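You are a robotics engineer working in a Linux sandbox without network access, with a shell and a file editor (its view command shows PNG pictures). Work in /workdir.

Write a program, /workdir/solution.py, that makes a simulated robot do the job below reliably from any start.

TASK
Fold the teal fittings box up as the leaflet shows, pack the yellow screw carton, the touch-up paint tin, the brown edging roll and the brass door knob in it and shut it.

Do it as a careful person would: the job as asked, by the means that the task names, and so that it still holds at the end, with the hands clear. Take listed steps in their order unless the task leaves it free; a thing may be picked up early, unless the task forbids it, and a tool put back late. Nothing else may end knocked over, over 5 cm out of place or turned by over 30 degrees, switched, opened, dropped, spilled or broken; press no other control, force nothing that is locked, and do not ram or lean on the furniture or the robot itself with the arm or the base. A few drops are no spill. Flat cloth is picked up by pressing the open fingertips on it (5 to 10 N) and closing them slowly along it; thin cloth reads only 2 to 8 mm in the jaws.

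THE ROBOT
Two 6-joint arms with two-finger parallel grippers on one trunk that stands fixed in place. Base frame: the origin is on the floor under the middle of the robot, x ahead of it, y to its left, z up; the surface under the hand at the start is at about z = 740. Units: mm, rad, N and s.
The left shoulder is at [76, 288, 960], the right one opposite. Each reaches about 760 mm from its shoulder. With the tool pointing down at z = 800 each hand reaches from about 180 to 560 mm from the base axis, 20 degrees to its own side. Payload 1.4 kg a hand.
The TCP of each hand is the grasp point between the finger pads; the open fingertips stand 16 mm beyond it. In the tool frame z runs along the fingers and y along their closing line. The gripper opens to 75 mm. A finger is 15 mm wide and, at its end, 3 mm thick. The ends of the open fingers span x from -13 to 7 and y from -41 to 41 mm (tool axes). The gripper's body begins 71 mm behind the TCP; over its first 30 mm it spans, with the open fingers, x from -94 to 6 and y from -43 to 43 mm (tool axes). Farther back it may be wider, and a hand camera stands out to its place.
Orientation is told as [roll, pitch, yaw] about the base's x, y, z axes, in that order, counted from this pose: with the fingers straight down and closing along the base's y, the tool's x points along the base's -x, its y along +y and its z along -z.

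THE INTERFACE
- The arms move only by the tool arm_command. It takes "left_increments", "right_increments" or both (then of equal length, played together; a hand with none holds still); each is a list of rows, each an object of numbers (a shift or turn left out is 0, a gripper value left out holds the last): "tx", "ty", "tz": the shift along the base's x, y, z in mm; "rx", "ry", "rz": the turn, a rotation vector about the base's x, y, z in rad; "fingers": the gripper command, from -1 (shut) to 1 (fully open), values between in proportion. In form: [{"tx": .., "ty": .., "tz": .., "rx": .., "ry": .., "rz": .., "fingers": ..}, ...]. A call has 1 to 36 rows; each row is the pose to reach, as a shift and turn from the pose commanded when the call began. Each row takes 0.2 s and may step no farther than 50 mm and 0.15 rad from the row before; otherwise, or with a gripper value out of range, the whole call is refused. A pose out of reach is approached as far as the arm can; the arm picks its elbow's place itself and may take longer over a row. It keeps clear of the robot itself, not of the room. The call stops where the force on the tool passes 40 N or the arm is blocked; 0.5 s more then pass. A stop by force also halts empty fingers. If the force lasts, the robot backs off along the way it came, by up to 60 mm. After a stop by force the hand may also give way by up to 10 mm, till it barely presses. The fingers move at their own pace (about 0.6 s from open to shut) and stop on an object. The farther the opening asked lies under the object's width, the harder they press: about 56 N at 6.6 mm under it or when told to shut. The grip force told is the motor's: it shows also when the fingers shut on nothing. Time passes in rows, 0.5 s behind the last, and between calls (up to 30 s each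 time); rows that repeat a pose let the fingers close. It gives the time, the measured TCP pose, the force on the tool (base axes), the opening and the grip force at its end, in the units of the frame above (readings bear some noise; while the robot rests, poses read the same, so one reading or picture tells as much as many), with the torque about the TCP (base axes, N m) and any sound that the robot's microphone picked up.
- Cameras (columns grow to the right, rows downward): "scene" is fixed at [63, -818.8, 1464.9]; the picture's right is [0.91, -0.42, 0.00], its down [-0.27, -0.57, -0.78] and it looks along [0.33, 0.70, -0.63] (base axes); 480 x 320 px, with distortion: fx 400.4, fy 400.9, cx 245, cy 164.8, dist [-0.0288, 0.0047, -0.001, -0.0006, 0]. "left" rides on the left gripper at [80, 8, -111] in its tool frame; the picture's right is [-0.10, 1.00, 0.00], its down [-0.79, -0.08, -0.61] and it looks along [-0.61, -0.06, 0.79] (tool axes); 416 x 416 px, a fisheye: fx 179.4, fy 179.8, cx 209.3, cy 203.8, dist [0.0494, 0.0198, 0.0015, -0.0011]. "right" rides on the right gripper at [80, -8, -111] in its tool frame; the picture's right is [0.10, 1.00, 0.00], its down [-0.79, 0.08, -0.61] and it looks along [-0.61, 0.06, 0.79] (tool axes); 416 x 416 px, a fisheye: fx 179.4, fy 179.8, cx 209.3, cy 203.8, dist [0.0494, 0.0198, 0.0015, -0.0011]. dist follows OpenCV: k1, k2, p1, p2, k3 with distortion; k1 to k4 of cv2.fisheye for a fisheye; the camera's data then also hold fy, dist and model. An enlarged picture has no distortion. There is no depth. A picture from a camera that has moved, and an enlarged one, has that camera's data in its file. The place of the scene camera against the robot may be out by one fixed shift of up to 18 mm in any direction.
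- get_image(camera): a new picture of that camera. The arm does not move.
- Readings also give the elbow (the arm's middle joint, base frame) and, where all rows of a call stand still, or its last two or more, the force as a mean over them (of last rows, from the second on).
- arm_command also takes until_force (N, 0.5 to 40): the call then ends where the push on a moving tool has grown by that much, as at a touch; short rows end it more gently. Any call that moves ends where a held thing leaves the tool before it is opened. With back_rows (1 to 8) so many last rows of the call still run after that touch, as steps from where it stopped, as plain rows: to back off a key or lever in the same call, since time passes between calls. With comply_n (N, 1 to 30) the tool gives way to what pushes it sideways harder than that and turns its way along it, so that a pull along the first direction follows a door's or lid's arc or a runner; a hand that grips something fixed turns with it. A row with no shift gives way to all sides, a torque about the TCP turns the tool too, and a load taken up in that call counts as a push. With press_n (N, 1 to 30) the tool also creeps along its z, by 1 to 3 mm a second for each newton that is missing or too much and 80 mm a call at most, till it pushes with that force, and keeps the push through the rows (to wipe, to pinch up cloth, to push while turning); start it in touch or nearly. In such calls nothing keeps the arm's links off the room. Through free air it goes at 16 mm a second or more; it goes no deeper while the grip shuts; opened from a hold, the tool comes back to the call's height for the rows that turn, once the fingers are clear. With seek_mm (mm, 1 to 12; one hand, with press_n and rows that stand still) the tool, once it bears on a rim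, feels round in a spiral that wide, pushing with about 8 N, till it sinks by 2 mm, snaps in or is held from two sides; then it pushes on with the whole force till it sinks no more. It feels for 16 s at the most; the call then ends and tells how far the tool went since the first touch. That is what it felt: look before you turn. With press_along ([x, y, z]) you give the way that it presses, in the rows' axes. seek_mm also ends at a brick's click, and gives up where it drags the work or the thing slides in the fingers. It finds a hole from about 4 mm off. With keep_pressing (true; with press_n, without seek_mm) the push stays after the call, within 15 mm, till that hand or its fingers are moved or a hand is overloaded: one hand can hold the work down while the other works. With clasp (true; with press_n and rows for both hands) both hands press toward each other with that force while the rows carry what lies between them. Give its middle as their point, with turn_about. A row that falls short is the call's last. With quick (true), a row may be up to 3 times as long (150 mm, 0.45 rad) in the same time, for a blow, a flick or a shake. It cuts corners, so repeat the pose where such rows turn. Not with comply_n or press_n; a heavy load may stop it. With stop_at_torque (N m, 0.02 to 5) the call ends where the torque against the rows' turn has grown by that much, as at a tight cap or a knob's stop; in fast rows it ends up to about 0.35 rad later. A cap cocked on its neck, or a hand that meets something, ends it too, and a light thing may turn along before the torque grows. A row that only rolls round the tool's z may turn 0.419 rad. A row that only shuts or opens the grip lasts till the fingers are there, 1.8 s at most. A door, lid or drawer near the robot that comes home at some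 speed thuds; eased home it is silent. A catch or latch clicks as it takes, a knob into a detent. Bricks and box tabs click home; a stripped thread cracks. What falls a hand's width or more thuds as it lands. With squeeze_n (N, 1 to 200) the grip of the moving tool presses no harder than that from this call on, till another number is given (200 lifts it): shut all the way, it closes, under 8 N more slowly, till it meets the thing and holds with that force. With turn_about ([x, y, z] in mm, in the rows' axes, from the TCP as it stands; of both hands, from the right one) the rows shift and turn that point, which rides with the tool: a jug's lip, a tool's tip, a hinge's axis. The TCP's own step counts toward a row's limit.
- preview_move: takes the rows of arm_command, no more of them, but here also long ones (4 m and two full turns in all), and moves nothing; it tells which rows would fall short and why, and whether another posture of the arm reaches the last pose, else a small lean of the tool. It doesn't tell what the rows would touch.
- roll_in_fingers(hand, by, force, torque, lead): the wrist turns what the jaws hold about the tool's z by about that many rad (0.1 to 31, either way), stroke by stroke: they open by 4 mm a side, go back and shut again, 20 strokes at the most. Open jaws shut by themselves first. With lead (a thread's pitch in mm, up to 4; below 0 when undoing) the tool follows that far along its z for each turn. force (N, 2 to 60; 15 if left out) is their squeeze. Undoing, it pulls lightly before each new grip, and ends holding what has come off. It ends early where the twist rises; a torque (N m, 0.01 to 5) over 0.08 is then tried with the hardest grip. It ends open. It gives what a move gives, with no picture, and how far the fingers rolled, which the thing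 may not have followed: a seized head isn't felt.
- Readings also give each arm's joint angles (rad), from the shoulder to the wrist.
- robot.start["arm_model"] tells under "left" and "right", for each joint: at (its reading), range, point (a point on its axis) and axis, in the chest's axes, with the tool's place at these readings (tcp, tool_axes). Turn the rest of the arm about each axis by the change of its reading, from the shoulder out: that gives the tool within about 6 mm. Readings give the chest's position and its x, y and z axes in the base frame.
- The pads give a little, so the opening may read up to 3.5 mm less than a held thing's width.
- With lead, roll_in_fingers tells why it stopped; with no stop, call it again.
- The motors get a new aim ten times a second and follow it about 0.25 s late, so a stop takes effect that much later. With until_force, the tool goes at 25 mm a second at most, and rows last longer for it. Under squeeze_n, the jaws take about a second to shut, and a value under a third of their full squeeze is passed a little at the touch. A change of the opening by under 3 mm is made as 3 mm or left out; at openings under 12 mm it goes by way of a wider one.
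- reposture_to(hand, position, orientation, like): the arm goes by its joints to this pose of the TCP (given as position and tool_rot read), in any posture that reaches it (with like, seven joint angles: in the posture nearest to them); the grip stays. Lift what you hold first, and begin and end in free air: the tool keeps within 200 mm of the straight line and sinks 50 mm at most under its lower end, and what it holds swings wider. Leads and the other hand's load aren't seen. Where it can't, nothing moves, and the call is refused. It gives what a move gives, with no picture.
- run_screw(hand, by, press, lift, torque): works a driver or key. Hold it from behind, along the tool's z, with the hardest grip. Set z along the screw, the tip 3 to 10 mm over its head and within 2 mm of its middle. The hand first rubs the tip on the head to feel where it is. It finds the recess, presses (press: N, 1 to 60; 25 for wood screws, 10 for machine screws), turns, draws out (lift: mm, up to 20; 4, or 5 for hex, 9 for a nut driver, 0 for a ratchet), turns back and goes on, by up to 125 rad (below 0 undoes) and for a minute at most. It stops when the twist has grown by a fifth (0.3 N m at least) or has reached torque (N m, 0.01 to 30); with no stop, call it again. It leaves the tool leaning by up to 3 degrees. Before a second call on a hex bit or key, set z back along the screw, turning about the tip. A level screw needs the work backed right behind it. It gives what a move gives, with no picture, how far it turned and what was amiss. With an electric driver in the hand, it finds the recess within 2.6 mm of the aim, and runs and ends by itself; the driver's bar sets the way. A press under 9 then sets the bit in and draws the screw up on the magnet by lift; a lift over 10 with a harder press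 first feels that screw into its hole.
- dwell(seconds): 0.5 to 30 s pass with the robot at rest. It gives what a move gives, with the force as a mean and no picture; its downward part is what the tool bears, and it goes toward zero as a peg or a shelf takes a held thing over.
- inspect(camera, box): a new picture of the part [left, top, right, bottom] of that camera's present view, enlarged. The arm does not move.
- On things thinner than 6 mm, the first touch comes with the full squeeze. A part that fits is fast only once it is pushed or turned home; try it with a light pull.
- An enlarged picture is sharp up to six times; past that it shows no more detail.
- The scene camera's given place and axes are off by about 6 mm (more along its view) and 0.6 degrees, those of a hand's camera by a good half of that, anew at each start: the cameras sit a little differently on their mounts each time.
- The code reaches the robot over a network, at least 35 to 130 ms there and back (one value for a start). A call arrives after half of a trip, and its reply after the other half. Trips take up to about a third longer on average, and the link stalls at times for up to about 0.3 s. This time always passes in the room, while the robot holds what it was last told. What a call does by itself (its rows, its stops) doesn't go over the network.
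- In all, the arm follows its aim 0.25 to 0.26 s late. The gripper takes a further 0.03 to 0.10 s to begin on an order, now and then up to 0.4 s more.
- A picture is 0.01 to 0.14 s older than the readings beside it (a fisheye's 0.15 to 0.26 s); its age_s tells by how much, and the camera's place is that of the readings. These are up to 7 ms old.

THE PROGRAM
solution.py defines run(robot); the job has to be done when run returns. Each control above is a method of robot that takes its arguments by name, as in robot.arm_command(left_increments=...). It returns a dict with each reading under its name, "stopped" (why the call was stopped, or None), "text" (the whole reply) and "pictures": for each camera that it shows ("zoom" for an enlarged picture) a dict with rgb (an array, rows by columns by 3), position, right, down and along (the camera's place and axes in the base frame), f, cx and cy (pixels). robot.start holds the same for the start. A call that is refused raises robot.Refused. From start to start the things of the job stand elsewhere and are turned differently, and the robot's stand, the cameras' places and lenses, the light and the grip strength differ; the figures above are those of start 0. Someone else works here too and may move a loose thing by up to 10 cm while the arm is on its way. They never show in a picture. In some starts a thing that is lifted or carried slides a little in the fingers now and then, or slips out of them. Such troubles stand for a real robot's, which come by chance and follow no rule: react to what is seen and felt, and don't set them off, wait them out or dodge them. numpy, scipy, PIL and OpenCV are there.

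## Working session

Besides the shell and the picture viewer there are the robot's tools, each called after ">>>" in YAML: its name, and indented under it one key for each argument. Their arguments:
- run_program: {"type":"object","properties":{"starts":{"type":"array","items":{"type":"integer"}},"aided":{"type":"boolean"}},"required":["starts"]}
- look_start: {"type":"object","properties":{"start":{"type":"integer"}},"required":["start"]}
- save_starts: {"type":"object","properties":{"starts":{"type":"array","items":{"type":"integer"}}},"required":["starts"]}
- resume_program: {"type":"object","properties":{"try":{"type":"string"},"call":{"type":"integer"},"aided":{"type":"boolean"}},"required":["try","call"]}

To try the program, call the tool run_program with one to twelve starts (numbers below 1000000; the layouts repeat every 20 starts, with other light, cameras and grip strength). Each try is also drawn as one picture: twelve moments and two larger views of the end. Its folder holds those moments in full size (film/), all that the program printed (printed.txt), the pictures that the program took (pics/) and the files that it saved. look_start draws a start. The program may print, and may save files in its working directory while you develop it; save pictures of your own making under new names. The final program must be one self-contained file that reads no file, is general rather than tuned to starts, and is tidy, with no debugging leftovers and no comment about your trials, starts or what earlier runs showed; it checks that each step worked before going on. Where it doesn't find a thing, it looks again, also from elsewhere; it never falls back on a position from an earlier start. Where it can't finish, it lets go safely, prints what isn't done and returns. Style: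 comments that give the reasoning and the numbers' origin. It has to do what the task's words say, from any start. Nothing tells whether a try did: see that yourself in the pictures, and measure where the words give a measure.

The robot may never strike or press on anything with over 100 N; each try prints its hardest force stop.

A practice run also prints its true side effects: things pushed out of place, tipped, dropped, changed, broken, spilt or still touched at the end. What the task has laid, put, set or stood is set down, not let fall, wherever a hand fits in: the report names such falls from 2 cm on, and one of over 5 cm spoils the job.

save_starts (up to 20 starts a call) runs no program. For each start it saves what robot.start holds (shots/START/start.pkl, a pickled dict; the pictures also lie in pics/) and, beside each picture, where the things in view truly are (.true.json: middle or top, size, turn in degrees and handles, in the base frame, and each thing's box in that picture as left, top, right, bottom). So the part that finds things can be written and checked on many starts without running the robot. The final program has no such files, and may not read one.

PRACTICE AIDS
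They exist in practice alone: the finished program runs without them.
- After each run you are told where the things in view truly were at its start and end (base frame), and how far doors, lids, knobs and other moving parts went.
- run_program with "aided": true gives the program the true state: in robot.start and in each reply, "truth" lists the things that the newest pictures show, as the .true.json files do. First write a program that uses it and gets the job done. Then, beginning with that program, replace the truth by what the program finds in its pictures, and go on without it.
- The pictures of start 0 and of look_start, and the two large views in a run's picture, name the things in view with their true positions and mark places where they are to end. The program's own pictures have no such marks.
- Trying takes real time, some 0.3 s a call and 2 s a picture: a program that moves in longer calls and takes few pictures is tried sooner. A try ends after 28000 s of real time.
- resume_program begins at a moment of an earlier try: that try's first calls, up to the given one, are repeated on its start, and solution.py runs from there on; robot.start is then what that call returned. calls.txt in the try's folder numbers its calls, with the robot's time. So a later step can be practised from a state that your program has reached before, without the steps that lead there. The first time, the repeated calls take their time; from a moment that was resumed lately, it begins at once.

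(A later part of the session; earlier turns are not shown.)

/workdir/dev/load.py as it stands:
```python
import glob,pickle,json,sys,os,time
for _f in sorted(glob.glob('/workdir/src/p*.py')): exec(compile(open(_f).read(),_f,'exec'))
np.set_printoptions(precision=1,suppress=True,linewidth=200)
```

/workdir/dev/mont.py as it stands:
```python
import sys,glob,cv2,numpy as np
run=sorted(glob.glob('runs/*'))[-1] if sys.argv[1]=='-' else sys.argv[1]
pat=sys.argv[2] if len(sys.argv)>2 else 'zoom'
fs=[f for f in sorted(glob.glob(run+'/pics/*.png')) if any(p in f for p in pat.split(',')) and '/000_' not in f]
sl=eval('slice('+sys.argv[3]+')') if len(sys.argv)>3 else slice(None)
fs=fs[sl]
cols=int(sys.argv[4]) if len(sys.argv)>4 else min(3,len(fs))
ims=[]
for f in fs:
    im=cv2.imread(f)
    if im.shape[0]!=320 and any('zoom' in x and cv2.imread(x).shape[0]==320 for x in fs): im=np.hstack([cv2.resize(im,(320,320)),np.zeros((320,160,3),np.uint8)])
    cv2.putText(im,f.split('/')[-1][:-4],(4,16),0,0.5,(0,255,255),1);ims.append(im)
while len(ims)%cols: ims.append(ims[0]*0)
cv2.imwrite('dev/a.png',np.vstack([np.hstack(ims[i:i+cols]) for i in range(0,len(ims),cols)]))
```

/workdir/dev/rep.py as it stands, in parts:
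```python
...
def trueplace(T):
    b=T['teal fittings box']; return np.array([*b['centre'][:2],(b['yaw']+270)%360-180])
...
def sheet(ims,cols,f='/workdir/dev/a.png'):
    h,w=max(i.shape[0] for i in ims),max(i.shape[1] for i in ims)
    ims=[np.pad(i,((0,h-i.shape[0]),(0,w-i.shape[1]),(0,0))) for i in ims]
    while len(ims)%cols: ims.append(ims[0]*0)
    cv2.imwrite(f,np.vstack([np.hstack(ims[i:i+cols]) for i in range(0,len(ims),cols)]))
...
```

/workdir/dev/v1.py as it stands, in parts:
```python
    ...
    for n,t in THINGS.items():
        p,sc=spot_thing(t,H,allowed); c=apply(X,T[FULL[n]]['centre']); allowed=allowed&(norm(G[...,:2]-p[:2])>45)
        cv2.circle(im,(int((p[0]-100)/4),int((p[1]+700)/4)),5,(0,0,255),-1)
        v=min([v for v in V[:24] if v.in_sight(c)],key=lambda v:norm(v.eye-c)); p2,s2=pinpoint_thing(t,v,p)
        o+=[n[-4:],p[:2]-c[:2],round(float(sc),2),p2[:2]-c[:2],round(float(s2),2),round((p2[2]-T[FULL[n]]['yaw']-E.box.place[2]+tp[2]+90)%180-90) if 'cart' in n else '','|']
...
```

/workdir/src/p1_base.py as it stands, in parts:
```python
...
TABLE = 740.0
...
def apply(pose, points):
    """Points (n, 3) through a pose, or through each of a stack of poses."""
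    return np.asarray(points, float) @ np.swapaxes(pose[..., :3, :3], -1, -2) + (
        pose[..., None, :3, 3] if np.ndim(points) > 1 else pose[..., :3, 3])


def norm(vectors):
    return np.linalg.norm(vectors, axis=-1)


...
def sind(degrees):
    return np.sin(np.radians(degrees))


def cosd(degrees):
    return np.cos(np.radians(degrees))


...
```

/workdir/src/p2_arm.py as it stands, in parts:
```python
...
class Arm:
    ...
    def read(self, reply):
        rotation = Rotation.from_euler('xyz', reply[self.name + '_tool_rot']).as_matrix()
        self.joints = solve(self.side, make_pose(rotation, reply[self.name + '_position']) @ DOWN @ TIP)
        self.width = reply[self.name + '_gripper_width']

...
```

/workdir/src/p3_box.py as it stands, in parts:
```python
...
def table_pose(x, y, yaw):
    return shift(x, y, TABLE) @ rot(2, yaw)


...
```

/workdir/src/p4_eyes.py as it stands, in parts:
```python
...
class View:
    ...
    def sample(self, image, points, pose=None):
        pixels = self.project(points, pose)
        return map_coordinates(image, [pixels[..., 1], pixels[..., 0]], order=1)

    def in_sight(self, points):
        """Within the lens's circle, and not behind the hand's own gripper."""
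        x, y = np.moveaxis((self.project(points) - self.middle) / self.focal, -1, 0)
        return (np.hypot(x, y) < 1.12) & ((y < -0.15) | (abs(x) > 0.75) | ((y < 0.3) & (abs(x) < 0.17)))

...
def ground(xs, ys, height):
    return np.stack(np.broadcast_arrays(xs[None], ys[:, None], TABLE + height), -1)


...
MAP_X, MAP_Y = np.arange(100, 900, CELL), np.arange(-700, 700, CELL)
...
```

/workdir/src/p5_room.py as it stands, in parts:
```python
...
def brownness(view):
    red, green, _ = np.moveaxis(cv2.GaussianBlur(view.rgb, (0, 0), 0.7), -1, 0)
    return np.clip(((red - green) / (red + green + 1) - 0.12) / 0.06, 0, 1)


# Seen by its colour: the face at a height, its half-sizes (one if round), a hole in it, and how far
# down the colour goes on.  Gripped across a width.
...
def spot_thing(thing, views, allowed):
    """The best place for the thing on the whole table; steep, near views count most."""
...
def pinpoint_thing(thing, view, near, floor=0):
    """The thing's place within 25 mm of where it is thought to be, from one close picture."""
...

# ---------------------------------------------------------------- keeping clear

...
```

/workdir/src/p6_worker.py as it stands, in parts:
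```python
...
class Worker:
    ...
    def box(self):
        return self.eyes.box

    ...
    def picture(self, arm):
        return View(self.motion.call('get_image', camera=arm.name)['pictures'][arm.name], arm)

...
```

View /workdir/start0/pics/000_scene.png

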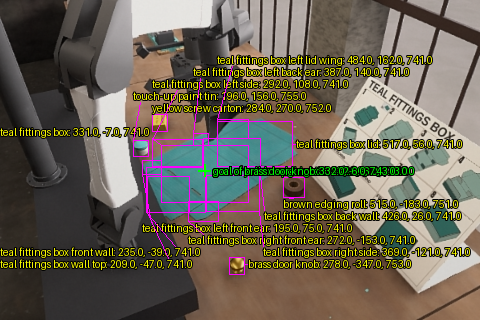

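View /workdir/dev/a.png

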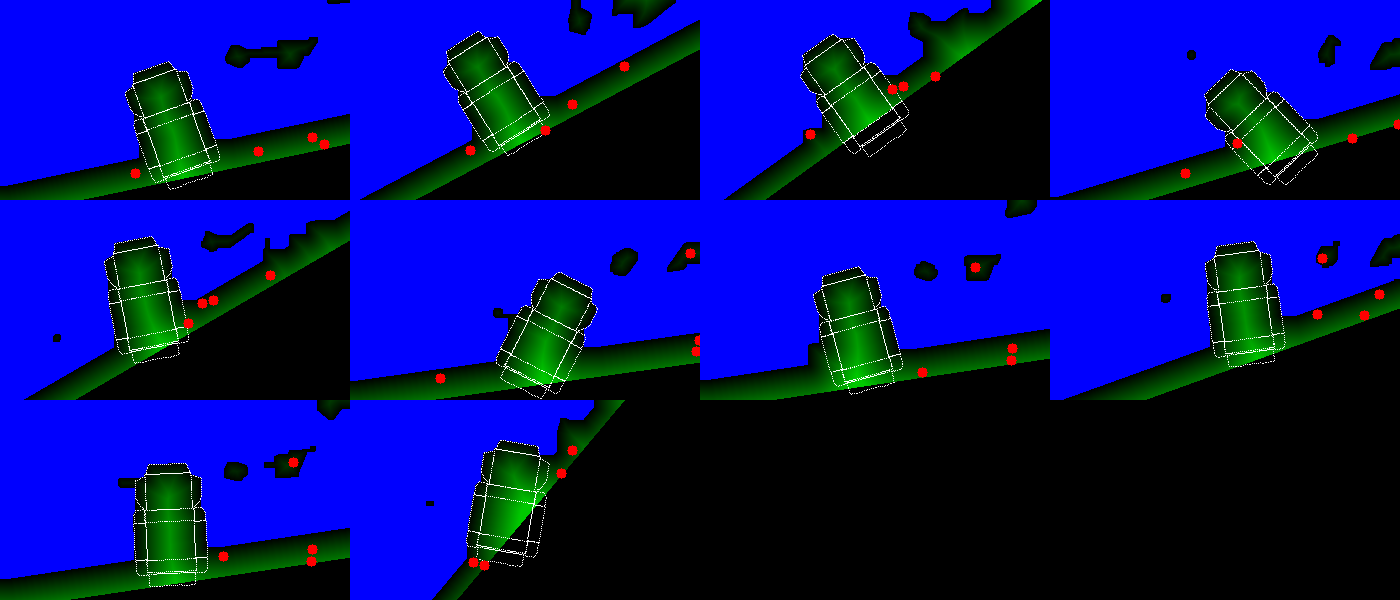

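```bash
cd /workdir && cat > dev/v2.py <<'E'
exec(open('dev/rep.py').read())
D=pickle.load(open('/tmp/D.pkl','rb'))
V,E=D[sys.argv[1] if len(sys.argv)>1 else '039_start0']
H=[v for i,v in enumerate(V[:24]) if i%12<5]
G=ground(MAP_X,MAP_Y,0); ims=[]
for v in H[:5]: ims.append(cv2.resize(np.clip(v.rgb[...,::-1],0,255).astype(np.uint8),(350,350)))
for v in H:
    im=np.dstack([v.sample(v.rgb[...,k],G) for k in(2,1,0)])*(0.4+0.6*v.in_sight(G))[...,None]
    ims.append(np.ascontiguousarray(np.clip(im,0,255).astype(np.uint8).transpose(1,0,2)[::-1,::-1]))
a=np.vstack([np.hstack(ims[:5]),np.hstack(ims[5:10]),np.hstack(ims[10:])]); cv2.imwrite('dev/a.png',a)
E
python3 dev/v2.py
```

```text
(no output)
```

View /workdir/dev/a.png

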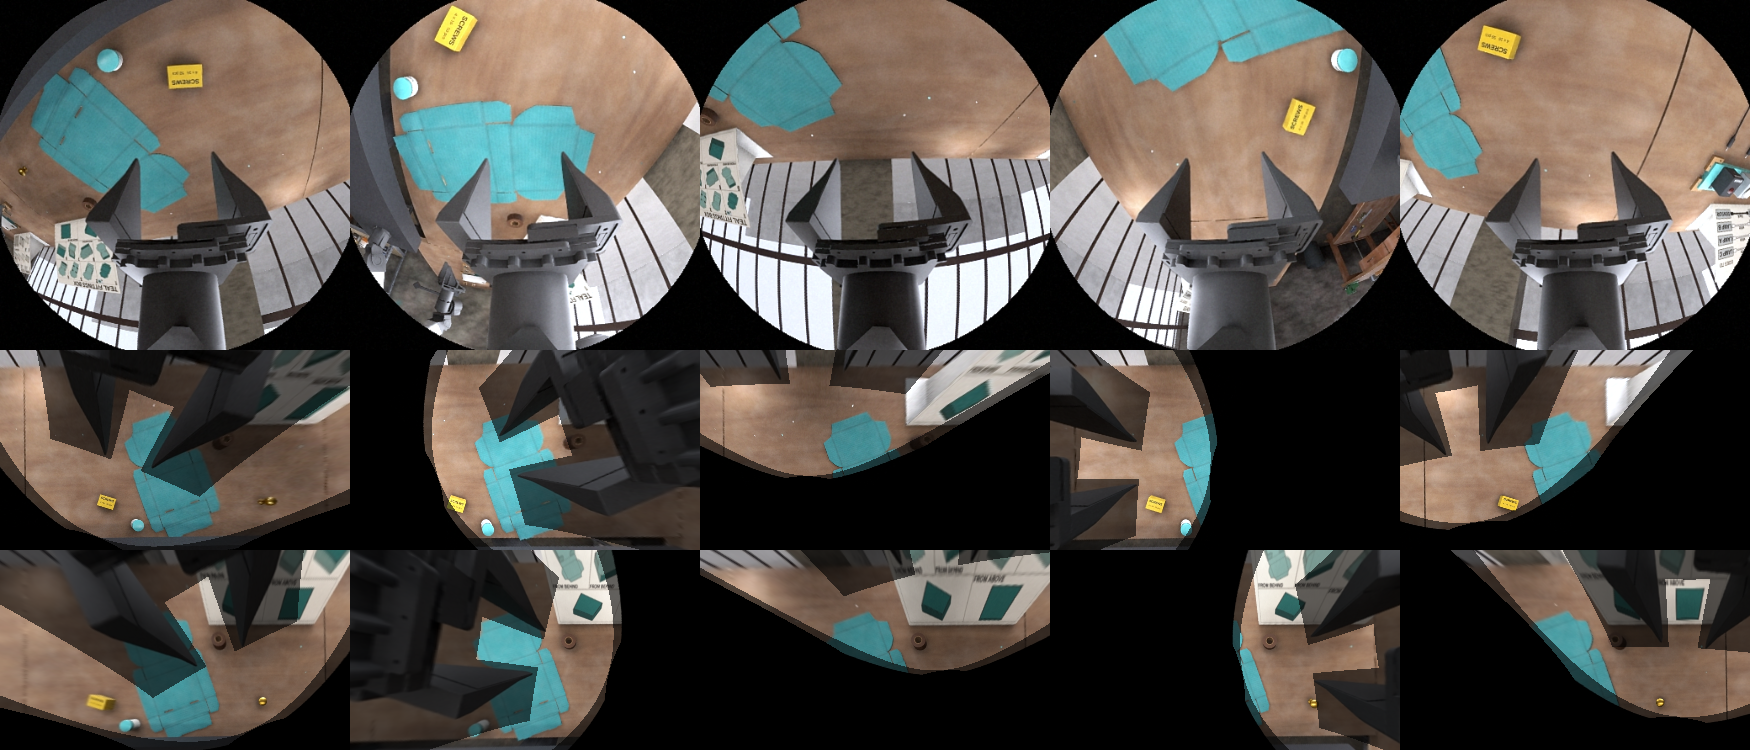

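```bash
cd /workdir && sed -i 's|wood = ((seen > 0) \& sight)|wood = ((seen < 0) \& sight)|' src/p5_room.py && time python3 dev/v1.py
```

```text
0 [-0.01, 147.36] rton [-2.8  1.4] 0.6 [-2.8 -1.6] 0.92 0 |  tin [0.2 0.1] 0.73 [-1.8 -2.9] 0.86  | roll [-5.8  0.3] 0.28 [ 3.2 -1.7] 0.42  | knob [ 1.8 -1.6] 0.76 [-0.2 -0.6] 0.77  |
12 [0.0, 288.0] rton [-16.3   5.8] 0.52 [-2.3  2.8] 0.9 0 |  tin [-9.2 -0.7] 0.76 [-5.2  0.3] 0.84  | roll [-17.3  -9.4] 0.26 [-17.3  -0.4] 0.28  | knob [-8.1 -1.8] 0.62 [-2.1 -2.8] 0.67  |
14 [0.02, 281.92] rton [ 0.5 -8.2] 0.56 [-1.5  2.8] 0.88 0 |  tin [-4.6 -1.5] 0.78 [-2.6 -1.5] 0.93  | roll [-17.8  -1.1] 0.25 [-9.8  1.9] 0.4  | knob [-4.4 -1.1] 0.59 [-4.4 -1.1] 0.68  |
15 [0.02, 186.64] rton [ 5.1 12.8] 0.56 [2.1 2.8] 0.87 -1 |  tin [-8.5  3.3] 0.69 [-6.5 -0.7] 0.82  | roll [ 0.3 -2.4] 0.4 [-2.7 -0.4] 0.4  | knob [-4.5  1. ] 0.63 [-0.5 -2. ] 0.75  |
16 [0.0, 184.0] rton [-6.4  1. ] 0.6 [-2.4  3. ] 0.91 1 |  tin [-4.5 -1.1] 0.82 [-5.5 -0.1] 0.92  | roll [ 0.9 -1.1] 0.32 [-1.1 -2.1] 0.43  | knob [-1.1 -2. ] 0.67 [ 1.9 -1. ] 0.79  |
17 [0.0, 136.0] rton [-1.  -8.8] 0.55 [-2.   1.2] 0.93 -1 |  tin [-1.   5.8] 0.76 [-2.   2.8] 0.94  | roll [-8.4 10.7] 0.27 [0.6 0.7] 0.56  | knob [0.8 1.9] 0.73 [ 0.8 -0.1] 0.93  |
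2 [-0.01, 132.48] rton [-1.1  0.6] 0.57 [0.9 0.6] 0.85 -1 |  tin [0.2 1.5] 0.77 [ 0.2 -0.5] 0.93  | roll [ 0.6 -2.9] 0.41 [-4.4  1.1] 0.7  | knob [-2.   0.6] 0.72 [-2.  -1.4] 0.82  |
3 [0.02, 238.32] rton [-1.6 -0.2] 0.58 [3.4 0.8] 0.85 -1 |  tin [-5.3  1.1] 0.74 [-4.3  2.1] 0.92  | roll [-16.1   7.1] 0.34 [-5.1 -2.9] 0.58  | knob [-5.6 -0.5] 0.74 [-5.6 -0.5] 0.81  |
7 [0.0, 132.0] rton [-3.2  1.8] 0.61 [-0.2 -0.2] 0.81 1 |  tin [-5.1  0.2] 0.75 [-3.1 -1.8] 0.85  | roll [-9.4 -0.8] 0.36 [-1.4 -1.8] 0.44  | knob [-4.5  1.6] 0.74 [-3.5  1.6] 0.88  |
8 [-0.01, 232.2] rton [ -7.4 -10.8] 0.57 [-2.4  2.2] 0.85 0 |  tin [-5.1 -1. ] 0.77 [-4.1  2. ] 0.91  | roll [ 0.6 -0.3] 0.37 [-0.4 -1.3] 0.35  | knob [-1.2 -2.1] 0.69 [ 1.8 -1.1] 0.84  |
real	0m30.651s
user	0m40.712s
sys	0m1.003s
```

View /workdir/dev/a.png

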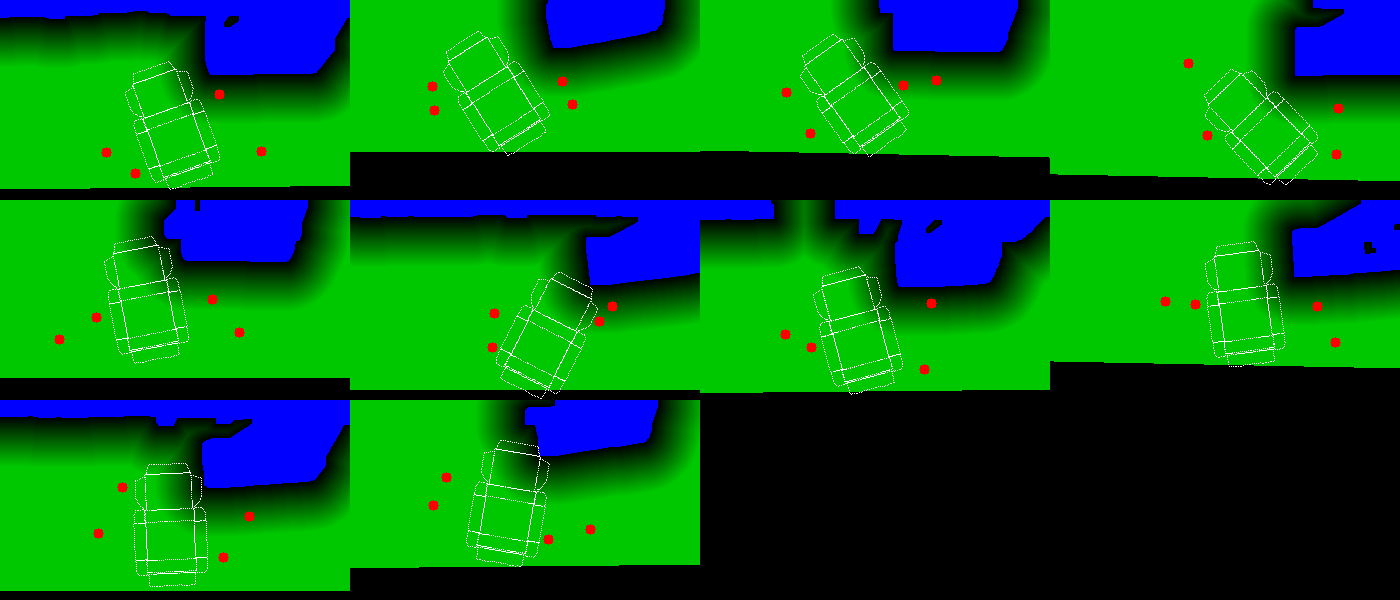

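```bash
cd /workdir && cat > dev/v2.py <<'E'
exec(open('dev/rep.py').read())
D=pickle.load(open('/tmp/D.pkl','rb')); ims=[];i2=[];i3=[]
for run,(V,E) in D.items():
    T=V[-1].truth; X=table_pose(*E.box.place)@np.linalg.inv(table_pose(*trueplace(T))); c=apply(X,T['brown edging roll']['centre'])
    vs=sorted([v for v in V[:24] if v.in_sight(c)],key=lambda v:norm(v.eye-c)/(v.eye[2]-740)**0.5)
    for v,L in zip(vs,(ims,i3)):
        a=np.arange(-70,70); G=ground(c[0]+a,c[1]+a,22)
        im=np.clip(np.dstack([v.sample(v.rgb[...,k],G) for k in(2,1,0)])*1.3,0,255).astype(np.uint8)
        b=np.dstack([v.sample(brownness(v),G)*255]*3).astype(np.uint8)
        cv2.circle(b,(70,70),27,(0,0,255)); L.append(np.vstack([im,b]))
sheet(ims+i3,10)
E
python3 dev/v2.py
```

```text
(no output)
```

View /workdir/dev/a.png

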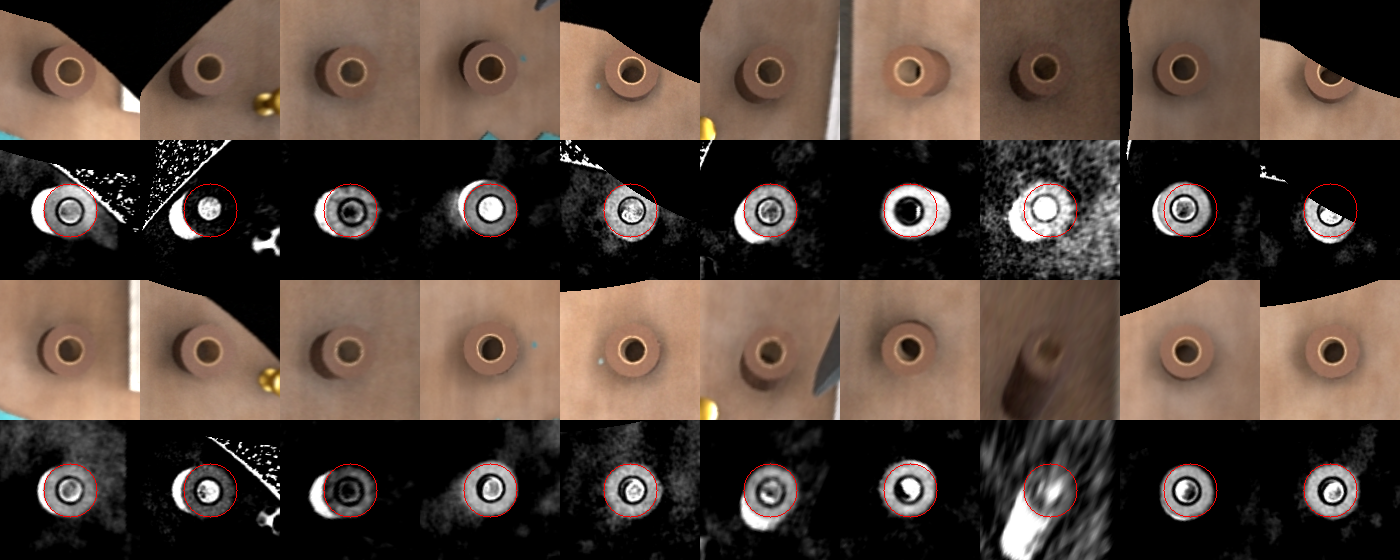

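```bash
cd /workdir && for r in 023 029 032; do echo == $r; cut -c1-130 runs/${r}_start10/printed.txt | head -42; done
```

```text
== 023
97 side held r [   0.  -100.9   26.6] [   1.8 -100.5   26.5] F [-0.4 -0.4  0.7] w2 rs80 rbe-1 rfe-1 fw1 ls85 rlw1 lfe-1
([398.0, 1.0, 742.0], -91.0, 0)
lfe 0.06 1 0 29 146
101 gripped l [-106.4   79.4   27.9] [-106.1   83.2   28.5] F [-0.3 -0.8  0.7] w2 lfe28 rs79 fw1 rbe-1 rfe-1 ls88 rlw1
102 round l [-41.7  76.6  28.1] [-46.4  79.5  28.3] F [ 1.1 -0.8 -0.1] w2 lfe145 rs80 ls88 rbe-1 rfe-1 fw1 lbe-1
103 held l [-41.7  76.6  28.1] [-45.9  79.3  28.3] F [ 1.  -0.7 -0.3] w2 lfe145 rs80 ls88 rbe-1 rfe-1 fw1 lbe-1
104 free l [-74.5  62.3  73.9] [-71.3  63.5  76.2] F [-0.6 -0.5  1.1] w20 rs79 lfe86 rbe-1 ls85 rfe-1 fw1 lbe-1
([401.0, -1.0, 742.0], -91.0, 0)
lbe 0.06 -1 10 -1 142
110 gripped l [111.2  98.5  26.9] [113.7  99.8  26.2] F [-0.3 -0.3 -0. ] w2 rs80 llw1 rbe-1 rfe-1 ls88 fw1
111 round l [43.3 74.5 28.2] [39.8 74.4 28.3] F [ 1.  -0.3 -0.7] w2 rs80 lbe141 ls87 rbe-1 rfe-1 lfe86 fw1 llw1
112 held l [43.3 74.5 28.2] [39.6 74.5 28.4] F [ 1.  -0.3 -0.6] w2 rs80 lbe142 ls87 rbe-1 rfe-1 lfe86 fw1 llw1
113 free l [74.3 70.  72.8] [73.8 68.1 73. ] F [-0.1  0.3  0.8] w20 rs79 lbe84 ls85 rbe-1 rfe-1 fw1 llw1 lfe86
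([401.0, -1.0, 742.0], -92.0, 0)
([398.0, -2.0, 742.0], -91.0, 0)
118 side held l [ -0.  100.9  26.6] [ -0.2 101.3  27.8] F [ 0.  -0.3 -0.2] w2 ls80 rs82 lfe86 lbe84 rfe-1 rbe-1 fw1
([395.0, -4.0, 742.0], -92.0, 0)
rfe 0.06 -1 0 29 146
122 gripped r [-106.4  -79.4   27.9] [-104.1  -82.4   27.2] F [-0.9  0.3  1.1] w2 ls79 rfe29 lfe86 lbe84 fw1 rs87 rbe-1
123 round r [-41.7 -76.6  28.1] [-46.5 -78.9  27.3] F [ 1.1  0.5 -0.8] w2 ls79 rfe145 rs87 lfe86 lbe84 fw1 rbe-1
124 held r [-41.7 -76.6  28.1] [-46.5 -79.   27.2] F [ 1.1  0.5 -1. ] w2 ls79 rfe145 rs87 lfe86 lbe84 fw1 rbe-1
125 free r [-74.5 -62.3  73.9] [-72.7 -62.9  75. ] F [-0.   0.3 -0.7] w20 ls79 rfe86 lfe86 lbe84 rs85 fw1 rbe-1
([395.0, -6.0, 742.0], -92.0, 0)
rbe 0.07 1 0 -1 146
129 gripped r [111.2 -98.5  26.9] [108.5 -98.7  22. ] F [ 0.1 -0.4  1.9] w2 ls79 rbe-1 lfe86 lbe84 rlw1 rs88 fw1
130 round r [ 41.7 -76.6  28.1] [ 44.9 -76.7  25.1] F [-0.3 -0.  -0.2] w2 ls79 rbe145 rs87 lfe86 lbe84 rfe86 fw1 rlw1
131 held r [ 41.7 -76.6  28.1] [ 44.5 -76.6  25.2] F [-0.3 -0.  -0.2] w2 ls79 rbe145 rs87 lfe86 lbe84 rfe86 fw1 rlw1
132 free r [ 74.5 -62.3  73.9] [ 74.  -63.1  69.8] F [ 0.  -0.   0.5] w20 ls78 rbe86 lfe86 lbe84 rs85 fw1 rlw1 rfe86
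([396.0, -7.0, 743.0], -92.0, 1)
([396.0, -3.0, 742.0], -92.0, 0)
ears done 134
== 029
164 press l [35. 25.  3.] [34.  27.3 -0.5] F [ -0.1   1.5 -13.1] w0 lbe84 iw29 ls85 wt8 rbe86 fw16 lfe86 rs85 rfe86
pressed 164
166 beside r [-174.4  -60.4   39.4] [-174.2  -61.3   39.1] F [ 1.2  0.1 -1.5] w0 lbe84 ls85 iw29 wt8 rfe86 rbe86 fw16 lfe86 rs85
167 175 r [-70.9 -66.   62.1] [-68.  -65.7  64.1] F [ 0.  -0.  -3.3] w55 rfe91 lbe84 iw59 wt20 ls85 fw91 rs85 rbe86 lfe91
168 in r [-73.3 -66.   18. ] [-69.8 -66.5  25.2] F [ 3.5  0.1 -5.3] w15 rfe90 lbe84 wt38 iw125 fw90 rs87 ls87 rbe86 lfe90
169 pinched r [-73.2 -66.   19. ] [-71.8 -66.3  25.4] F [ 0.5  0.  -3.1] w13 rfe90 lbe84 wt44 iw123 fw90 rs87 ls87 rbe86 lfe90
above 174
175 3 l [-71.5  70.   53. ] [-72.2  75.8  55.6] F [ 0.  -2.7 -6.6] w0 rfe90 lfe90 wt52 iw122 fw90 rs88 ls88 rbe86 lbe84 rlw1
176 8 l [-71.5  70.   53. ] [-72.2  76.1  54.6] F [ -0.1  -2.2 -10.6] w0 rfe90 lfe90 wt56 iw121 fw90 rs88 ls88 rbe86 lbe84 rlw1
177 13 l [-71.5  70.   53. ] [-73.4  76.6  53.3] F [  0.2  -1.6 -14.6] w0 rfe90 lfe90 wt59 iw120 fw90 rs88 ls88 rbe86 lbe84 rlw1
178 18 l [-71.5  70.   53. ] [-73.5  77.   52.3] F [  0.1  -1.4 -19.4] w0 rfe90 lfe90 wt61 iw118 fw90 rs88 ls88 rbe86 lbe84 rlw1
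179 23 l [-71.5  70.   53. ] [-74.7  81.3  46.8] F [  0.1   0.1 -20.8] w0 rfe90 lfe90 wt65 iw115 fw90 rs88 ls88 rbe86 lbe84 llw1
180 28 l [-71.5  70.   53. ] [-75.2  82.1  44.8] F [  0.2   1.  -24.4] w0 rfe90 lfe90 wt76 iw104 fw90 rs89 ls89 rbe86 lbe84 bw-1 l
   !! 183 ['heard: click, click']
183 opened r [-73.2 -66.   89. ] [-70.7 -67.9  89.5] F [-0.3  0.3  0. ] w30 lfe90 rfe90 ls89 wt87 iw93 fw90 rs89 lbe84 rbe86
184 free l [-74.7  82.   83.8] [-74.2  82.6  84.6] F [-0.3  0.  -0.1] w0 lfe90 rfe90 wt86 ls89 rs89 iw93 fw89 lbe84 rbe86
== 032
216 beside r 205,129,14 e -0,0,1 F 1,0,0 w26 llw21
217 under r 205,115,14 e 3,5,2 F -0,-1,-0 w26 llw21
218 gripped r 205,111,24 e 1,-1,5 F 1,-0,-2 w2 llw48
219 95 tool 94 r 205,89,31 e 5,-2,5 F -1,0,0 w2 llw93
220 55 tool 55 r 205,109,26 e 3,2,6 F -0,-0,0 w2 llw55
221 free r 205,141,71 e 1,0,3 F 0,0,0 w24 llw46
([331.0, -98.0, 742.0], -47.0, 0)
226 over r 205,104,12 e -3,5,3 F 3,-2,-2 w27 llw46
227 gripped r 205,102,14 e -0,-3,6 F 0,0,-1 w2 llw48
228 146 tool 146 r 205,79,10 e 2,-3,3 F -0,1,-1 w2 llw145
229 held r 205,79,10 e 2,-3,3 F -0,1,-1 w2 llw146
230 88 tool 88 r 205,93,17 e 4,2,6 F -1,-0,-1 w2 llw88
231 free r 205,94,72 e -1,-1,-4 F -0,0,1 w24 llw87
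([339.0, -93.0, 742.0], -46.0, 0)
234 down r 205,-101,3 e -3,4,-3 F 0,-0,-13 w75 llw87
235 shut r 205,-98,3 e -3,1,-4 F -1,0,-17 w68 llw87
236 17 r 205,-96,14 e -3,16,-10 F -1,-1,-15 w30 rlw5 llw86
237 free r 202,-80,59 e -0,1,-3 F -0,0,0 w75 rlw5 llw86
242 down r 205,-101,3 e -2,2,-3 F -1,-0,-11 w75 rlw5 llw86
243 shut r 205,-98,3 e -1,-1,-4 F -2,0,-15 w61 rlw5 llw86
244 12 r 205,-93,11 e -1,-4,-4 F -4,2,-11 w57 rlw24 llw86
245 24 r 205,-90,16 e -1,-6,-5 F -4,3,-12 w49 rlw39 llw86
246 free r 204,-95,66 e 2,-1,6 F -0,0,0 w75 rlw16 llw86
250 beside r 205,-133,15 e -0,-2,3 F -0,0,1 w26 rlw16 llw86
251 under r 205,-119,15 e -1,-5,-1 F -0,1,-0 w26 rlw16 llw86
252 gripped r 205,-114,28 e -1,1,-1 F -0,0,-1 w2 rlw42 llw86
253 95 tool 94 r 205,-89,36 e 4,2,4 F -0,-1,-0 w2 rlw89 llw86
254 55 tool 55 r 205,-112,30 e 1,0,2 F -1,-0,-0 w2 rlw52 llw86
255 free r 205,-143,75 e -0,-0,1 F -0,-0,0 w24 rlw43 llw86
([338.0, -83.0, 741.0], -44.0, 0)
258 over r 205,-106,10 e 0,-1,3 F -0,-0,1 w27 rlw43 llw86
259 gripped r 205,-102,14 e 2,2,5 F -1,-0,0 w2 rlw50 llw86
260 146 tool 145 r 205,-79,10 e 2,2,5 F 1,-0,1 w2 rlw145 llw86
261 held r 205,-79,10 e 2,2,5 F 1,-1,1 w2 rlw145 llw86
262 88 tool 88 r 205,-93,17 e 2,-1,5 F -1,0,1 w2 rlw88 llw86
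263 free r 205,-94,72 e 1,-0,5 F -1,0,0 w24 rlw86 llw86
([342.0, -83.0, 741.0], -43.0, 0)
wings 264
Traceback (most recent call last):
```

```bash
cd /workdir && for r in 036 037 038; do echo == $r; cut -c1-130 runs/${r}_start10/printed.txt | head -36; done; sed -n '/def run/,$p' runs/029_start10/solution.py 2>/dev/null | head -30; ls runs/029_start10
```

```text
== 036
307 carton l 279,314,9 e -4,2,-3 F -0,1,6 w42 rbe86 lbe83
311 over l 31,45,67 e 0,-5,1 F -0,1,3 w42 lbe83 rbe86
312 down l 31,45,13 e -0,-2,0 F -0,0,1 w42 lbe83 rbe86
carton [31.8 47.4 15. ] ([331.0, -84.0, 741.0], -45.0, 0)
318 tin l 345,246,9 e -1,1,-1 F -1,0,3 w40 rbe86
320 over l -27,40,68 e -1,-1,-1 F 0,0,1 w40 lbe83 rbe86
321 down l -27,40,12 e -0,1,3 F -0,-1,-2 w40 lbe83 rbe86
tin [-24.   43.8  18. ] ([331.0, -84.0, 741.0], -45.0, 0)
326 roll r -144,-107,9 e -1,0,0 F -0,1,3 w53 rbe86 lbe83
329 over r 33,-42,67 e 1,-0,-0 F -0,0,1 w53 rbe86 lbe83
330 down r 33,-42,12 e 0,2,1 F 0,-0,0 w53 rbe86 lbe83
roll [ 29.7 -42.4  14. ] ([331.0, -84.0, 741.0], -45.0, 0)
337 knob r -80,-257,9 e -0,-0,-3 F -1,0,2 w30 rbe86 lbe83
340 over r -25,-42,68 e 0,1,1 F -0,-0,1 w30 rbe86 lbe83
341 down r -25,-42,12 e -2,2,-0 F 1,-1,0 w30 rbe86 lbe83
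knob [-31.1 -42.4  16. ] ([331.0, -84.0, 741.0], -45.0, 0)
packed 343
back [(0.17, 1, 0), (0.17, 1, 10), (0.06, 1, 20), (0.1, -1, 0), (0.18, -1, 10)]
348 gripped l 205,93,21 e -1,-1,2 F 0,-0,-1 w2 lbe83
349 45 l 153,93,106 e -0,1,4 F -0,-0,0 w2 lid21 lbe83 bw18
([327.0, -91.0, 749.0], -45.0, 6)
350 58 l 128,93,121 e 1,1,-1 F -2,1,3 w2 lid28 lbe83 bw24
([325.0, -94.0, 748.0], -45.0, 5)
351 held l 128,93,121 e 0,-0,0 F -1,1,2 w2 lid28 lbe83 bw25
352 free l 144,96,136 e -2,-2,2 F -0,0,1 w24 lbe83 lid8 bw6
([325.0, -96.0, 741.0], -45.0, 0)
back 354
== 037
360 holder r -69,-50,54 e -7,3,-6 F -3,-1,-2 w5 rbe86 bw6 lbe83 llw85 lf86
363 behind l 273,28,25 e -0,1,1 F -0,0,0 w0 lf86 lid8 llw85 rlw86 rbe86
364 60 l 182,31,141 e 7,-1,1 F -1,1,1 w0 lf86 lid30 llw85 rlw86 rbe86
365 90 l 96,34,172 e 5,-1,2 F -1,1,1 w0 lf86 lid40 llw85 rlw86 rbe86 lbe86
366 120 l 29,40,143 e 4,1,2 F -1,0,0 w0 lf86 lid42 llw85 rlw86 lbe89
367 150 l 2,40,96 e -1,1,6 F -0,0,-0 w0 lid57 llw87 lf86 rlw87 lbe90
([325.0, -96.0, 741.0], -45.0, 0)
370 160 l -5,40,82 e -1,0,6 F -0,-1,-2 w0 lid67 lf86 llw87 rlw87 lbe90 bw90 rbe90
371 167 l -9,40,71 e 3,0,16 F -2,-4,-8 w0 lid68 lf85 llw87 rlw87 lbe90 bw90 rbe90
([325.0, -96.0, 741.0], -45.0, 0)
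373 173 l -11,40,62 e 4,0,24 F -3,-6,-13 w0 lid68 lf85 llw87 rlw87 lbe90 bw90 rbe90
375 holder off l -11,40,62 e 0,-0,9 F -1,-1,-3 w0 lid79 llw87 lf22 lbe90 bw90 rlw87 rbe90
376 pressed l -12,40,51 e -0,0,5 F -0,-0,-7 w0 lid88 llw88 lf8 lbe90 bw90 rlw88 rbe90
379 eased l -13,41,63 e 0,-0,2 F -0,1,0 w0 lid84 llw88 lf22 lbe90 bw90 rlw88 rbe90
381 free l -12,40,121 e 2,3,1 F -0,0,0 w0 lf22 lid63 llw87 lbe89 bw82 rlw87 rbe89
== 038
373 21 l -7,40,83 e -0,1,-1 F -0,-0,-0 w0 lid72 llw87 lf86 rlw87 bw90
374 flap in r -59,-50,76 e -7,2,-6 F 1,0,-0 w0 lid72 lf99 llw87 rlw87
377 9 l -13,40,65 e 0,1,2 F -1,-0,-1 w0 lid82 lf96 llw88 rlw87
377  r -63,-50,62 e -6,4,-6 F -1,-1,3 w0 lid82 lf96 llw88 rlw87
379 off l -13,40,65 e -0,1,1 F -1,-0,-1 w0 lid82 llw87 lf96 bw90 rlw87
380 pressed l -14,40,51 e 0,1,-1 F -0,0,-6 w0 lid92 llw88 lf88 bw90 rlw88
382 eased l -14,40,63 e 0,3,-5 F -0,0,1 w0 lid92 llw88 lf88 bw90 rlw88
384 free l -14,40,141 e -1,2,-3 F -0,0,1 w0 lid92 llw88 lf88 bw90 rlw88
386 later l -14,40,141 e -2,1,-0 F -0,-0,0 w0 lid92 llw88 lf88 bw90 rlw88
def run(robot):
    try:
        g=begin(robot,'025_start10',158); b=g.b; h='right'
        press(g,'left',b.p(35,25,3),lean(b,-30,-5,-25),16); g.b=truebox(g.last); print('pressed',g.n)
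        roll_over(g,h,90,-66,20); p,R=g.aim(h)
        release(g,'left',80); b=g.b=truebox(g.last)
        t=b.p(-71.5,70,53); Rl=lean(b,-90,0,-25)
        g.move({'left':travel(g,'left',Way(t+UP*20,Rl,0),815)},step=25); g.settle('left'); print('above',g.n)
        for F in(3,8,13,18,23,28):
            g.move({'left':Way(t,Rl,None,-UP*F)},hold=2); sh(g,'left',F)
        snap(g,b.p(-60,0,40))
        g.move({h:[Way(p,R,30),Way(p,R),Way(p+UP*70,R)]},squeeze_n=200); sh(g,h,'opened')
        release(g,'left',40); sh(g,'left','free'); snap(g,b.p(-60,0,40))
    finally: save()
calls.txt
film
film.png
log.pkl
n0.pkl
pics
printed.txt
solution.py
```

```bash
cd /workdir && python3 - <<'E'
import re
def sub(f,a,b,n=1):
    s=open(f).read(); assert s.count(a)>=1,(f,a); open(f,'w').write(s.replace(a,b) if n==0 else s.replace(a,b,n))
# ---- room
f='src/p5_room.py'; s=open(f).read()
a=s.index('# Seen by its colour'); b=s.index('# ---------------------------------------------------------------- keeping clear')
s=s[:a]+'''def lightness(view):
    return np.log(view.rgb[..., 1] + 10)


# A thing shows by a colour: on a face at a height, with half-sizes (one if round) and a hole, and some way down.
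Mark = namedtuple('Mark', 'colour height half hole skirt')
# Its mark from afar and from close by, the width that is gripped, and its place in the box (u, v).
Thing = namedtuple('Thing', 'far near width slot')
CARTON, TIN, KNOB = Mark(yellowness, 24, (31, 21), 0, 24), Mark(tealness, 30, (21,), 0, 4), Mark(yellowness, 19, (16,), 0, 4)
THINGS = {
    'screw carton': Thing(CARTON, CARTON, 42, (31, 45)),
    'paint tin': Thing(TIN, TIN, 42, (-27, 40)),
    # The roll is nearly the table's colour, but its core is a light ring.
    'edging roll': Thing(Mark(brownness, 22, (27,), 0, 22), Mark(lightness, 22, (15,), 12, 0), 54, (33, -42)),
    'door knob': Thing(KNOB, KNOB, 32, (-25, -42)),
}


def mark_pattern(mark, yaw, drift, cell):
    """Weights that give the mean colour on the mark less the mean around it; drift is where its foot appears."""
    around = np.arange(-60, 61, cell)
    inside = np.zeros((len(around),) * 2, np.float32)
    for part in np.linspace(0, mark.skirt / mark.height, 6):
        x, y = around[None] - part * drift[0], around[:, None] - part * drift[1]
        if len(mark.half) == 1:
            depth = mark.half[0] - np.hypot(x, y)
        else:
            depth = np.minimum(mark.half[0] - abs(x * cosd(yaw) + y * sind(yaw)),
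                               mark.half[1] - abs(y * cosd(yaw) - x * sind(yaw)))
        inside = np.maximum(inside, np.clip(depth / cell + 0.5, 0, 1))
    inside *= np.hypot(around[None], around[:, None]) >= mark.hole
    border = 2 * int((4 if mark.hole else 10) / cell) + 1
    rim = cv2.dilate(inside, cv2.getStructuringElement(cv2.MORPH_ELLIPSE, (border, border))) - inside
    return (inside / inside.sum() - rim / rim.sum()).astype(np.float32)


def best_match(seen, mark, xs, ys, yaws, drift=(0, 0), allowed=True):
    yaws = yaws if len(mark.half) > 1 else [0]
    scores = np.array([cv2.filter2D(seen.astype(np.float32), -1, mark_pattern(mark, yaw, drift, xs[1] - xs[0]))
                       for yaw in yaws]) * allowed
    turn, row, column = np.unravel_index(scores.argmax(), scores.shape)
    return np.array([xs[column], ys[row], yaws[turn]], float), scores.max()


def spot(mark, views, allowed):
    """The best place for the mark on the whole table, and its contrast; steep, near views count most."""
    points = ground(MAP_X, MAP_Y, mark.height)
    weights = np.array([view.in_sight(points) * (view.eye[2] - TABLE) ** 2 / norm(points - view.eye) ** 4 for view in views])
    seen = np.array([view.sample(mark.colour(view), points) for view in views])
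    return best_match((seen * weights).sum(0) / (weights.sum(0) + 1e-8), mark, MAP_X, MAP_Y, np.arange(0, 180, 15),
                      allowed=allowed)


def pinpoint(mark, view, near, floor=0):
    """The mark's place within 25 mm of where it is thought to be, and its contrast, from one close picture."""
    around = np.arange(-85, 86)
    xs, ys = near[0] + around, near[1] + around
    seen = view.sample(mark.colour(view), ground(xs, ys, floor + mark.height))
    drift = (view.eye[:2] - near[:2]) * mark.height / (view.eye[2] - TABLE - floor)
    allowed = np.hypot(around[None], around[:, None]) < 25
    place, _ = best_match(seen, mark, xs, ys, np.arange(0, 180, 12), drift, allowed)
    return best_match(seen, mark, xs, ys, place[2] + np.arange(-8, 9, 2), drift, allowed)


'''+s[b:]
open(f,'w').write(s)
sub('dev/v1.py','spot_thing(t,','spot(t.far,'); sub('dev/v1.py','pinpoint_thing(t,v,p)','pinpoint(t.near,v,p)')
sub('dev/v1.py','key=lambda v:norm(v.eye-c))','key=lambda v:norm(v.eye-c)/(v.eye[2]-740)**0.7)')
E
python3 dev/v1.py; python3 dev/mont.py runs/039_start16 zoom
```

```text
0 [-0.01, 147.36] rton [-2.8  1.4] 0.6 [-2.8 -1.6] 0.92 0 |  tin [0.2 0.1] 0.73 [-1.8  0.1] 0.92  | roll [-13.8  -7.7] 0.28 [-0.8  0.3] 0.36  | knob [ 1.8 -1.6] 0.76 [ 0.8 -0.6] 0.91  |
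12 [0.0, 288.0] rton [-16.3   5.8] 0.52 [-2.3  2.8] 0.9 0 |  tin [-9.2 -0.7] 0.76 [-5.2  0.3] 0.84  | roll [-17.3  -9.4] 0.27 [-4.3 -0.4] 0.31  | knob [-8.1 -1.8] 0.62 [-4.1 -0.8] 0.78  |
14 [0.02, 281.92] rton [ 0.5 -8.2] 0.56 [-1.5  2.8] 0.88 0 |  tin [-4.6 -1.5] 0.78 [-2.6 -1.5] 0.93  | roll [-21.8  -1.1] 0.28 [2.2 1.9] 0.36  | knob [-4.4 -1.1] 0.59 [-6.4 -2.1] 0.76  |
15 [0.02, 186.64] rton [ 5.1 12.8] 0.56 [2.1 2.8] 0.87 -1 |  tin [-8.5  3.3] 0.69 [-3.5  0.3] 0.91  | roll [ 0.3 -2.4] 0.37 [ 0.3 -1.4] 0.46  | knob [-4.5  1. ] 0.63 [-2.5  0. ] 0.81  |
16 [0.0, 184.0] rton [-6.4  1. ] 0.6 [-2.4  3. ] 0.91 1 |  tin [-4.5 -1.1] 0.82 [-4.5 -0.1] 0.94  | roll [ 0.9 -1.1] 0.32 [ 1.9 -0.1] 0.56  | knob [-1.1 -2. ] 0.67 [0.9 0. ] 0.84  |
17 [0.0, 136.0] rton [-1.  -8.8] 0.55 [-2.   1.2] 0.93 -1 |  tin [-1.   5.8] 0.76 [-2.   2.8] 0.94  | roll [-12.4  10.7] 0.27 [-0.4  1.7] 0.4  | knob [0.8 1.9] 0.73 [ 0.8 -0.1] 0.93  |
2 [-0.01, 132.48] rton [-1.1  0.6] 0.57 [0.9 0.6] 0.85 -1 |  tin [0.2 1.5] 0.77 [ 0.2 -0.5] 0.93  | roll [ 0.6 -2.9] 0.35 [-1.4 -0.9] 0.44  | knob [-2.   0.6] 0.72 [ 0.  -0.4] 0.89  |
3 [0.02, 238.32] rton [-1.6 -0.2] 0.58 [3.4 0.8] 0.85 -1 |  tin [-5.3  1.1] 0.74 [ 0.7 -0.9] 0.93  | roll [-16.1   7.1] 0.34 [-5.1 -1.9] 0.41  | knob [-5.6 -0.5] 0.74 [-4.6 -0.5] 0.85  |
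7 [0.0, 132.0] rton [-3.2  1.8] 0.61 [-0.2 -0.2] 0.81 1 |  tin [-5.1  0.2] 0.75 [-2.1 -0.8] 0.92  | roll [-9.4 -0.8] 0.35 [-6.4 -1.8] 0.47  | knob [-4.5  1.6] 0.74 [-3.5  1.6] 0.88  |
8 [-0.01, 232.2] rton [ -7.4 -10.8] 0.57 [-3.4  0.2] 0.89 2 |  tin [-5.1 -1. ] 0.77 [-4.1  2. ] 0.91  | roll [  80.6 -396.3] 0.38 [  -4.4 -481.3] 0.0  | knob [-1.2 -2.1] 0.69 [1.8 1.9] 0.82  |
```

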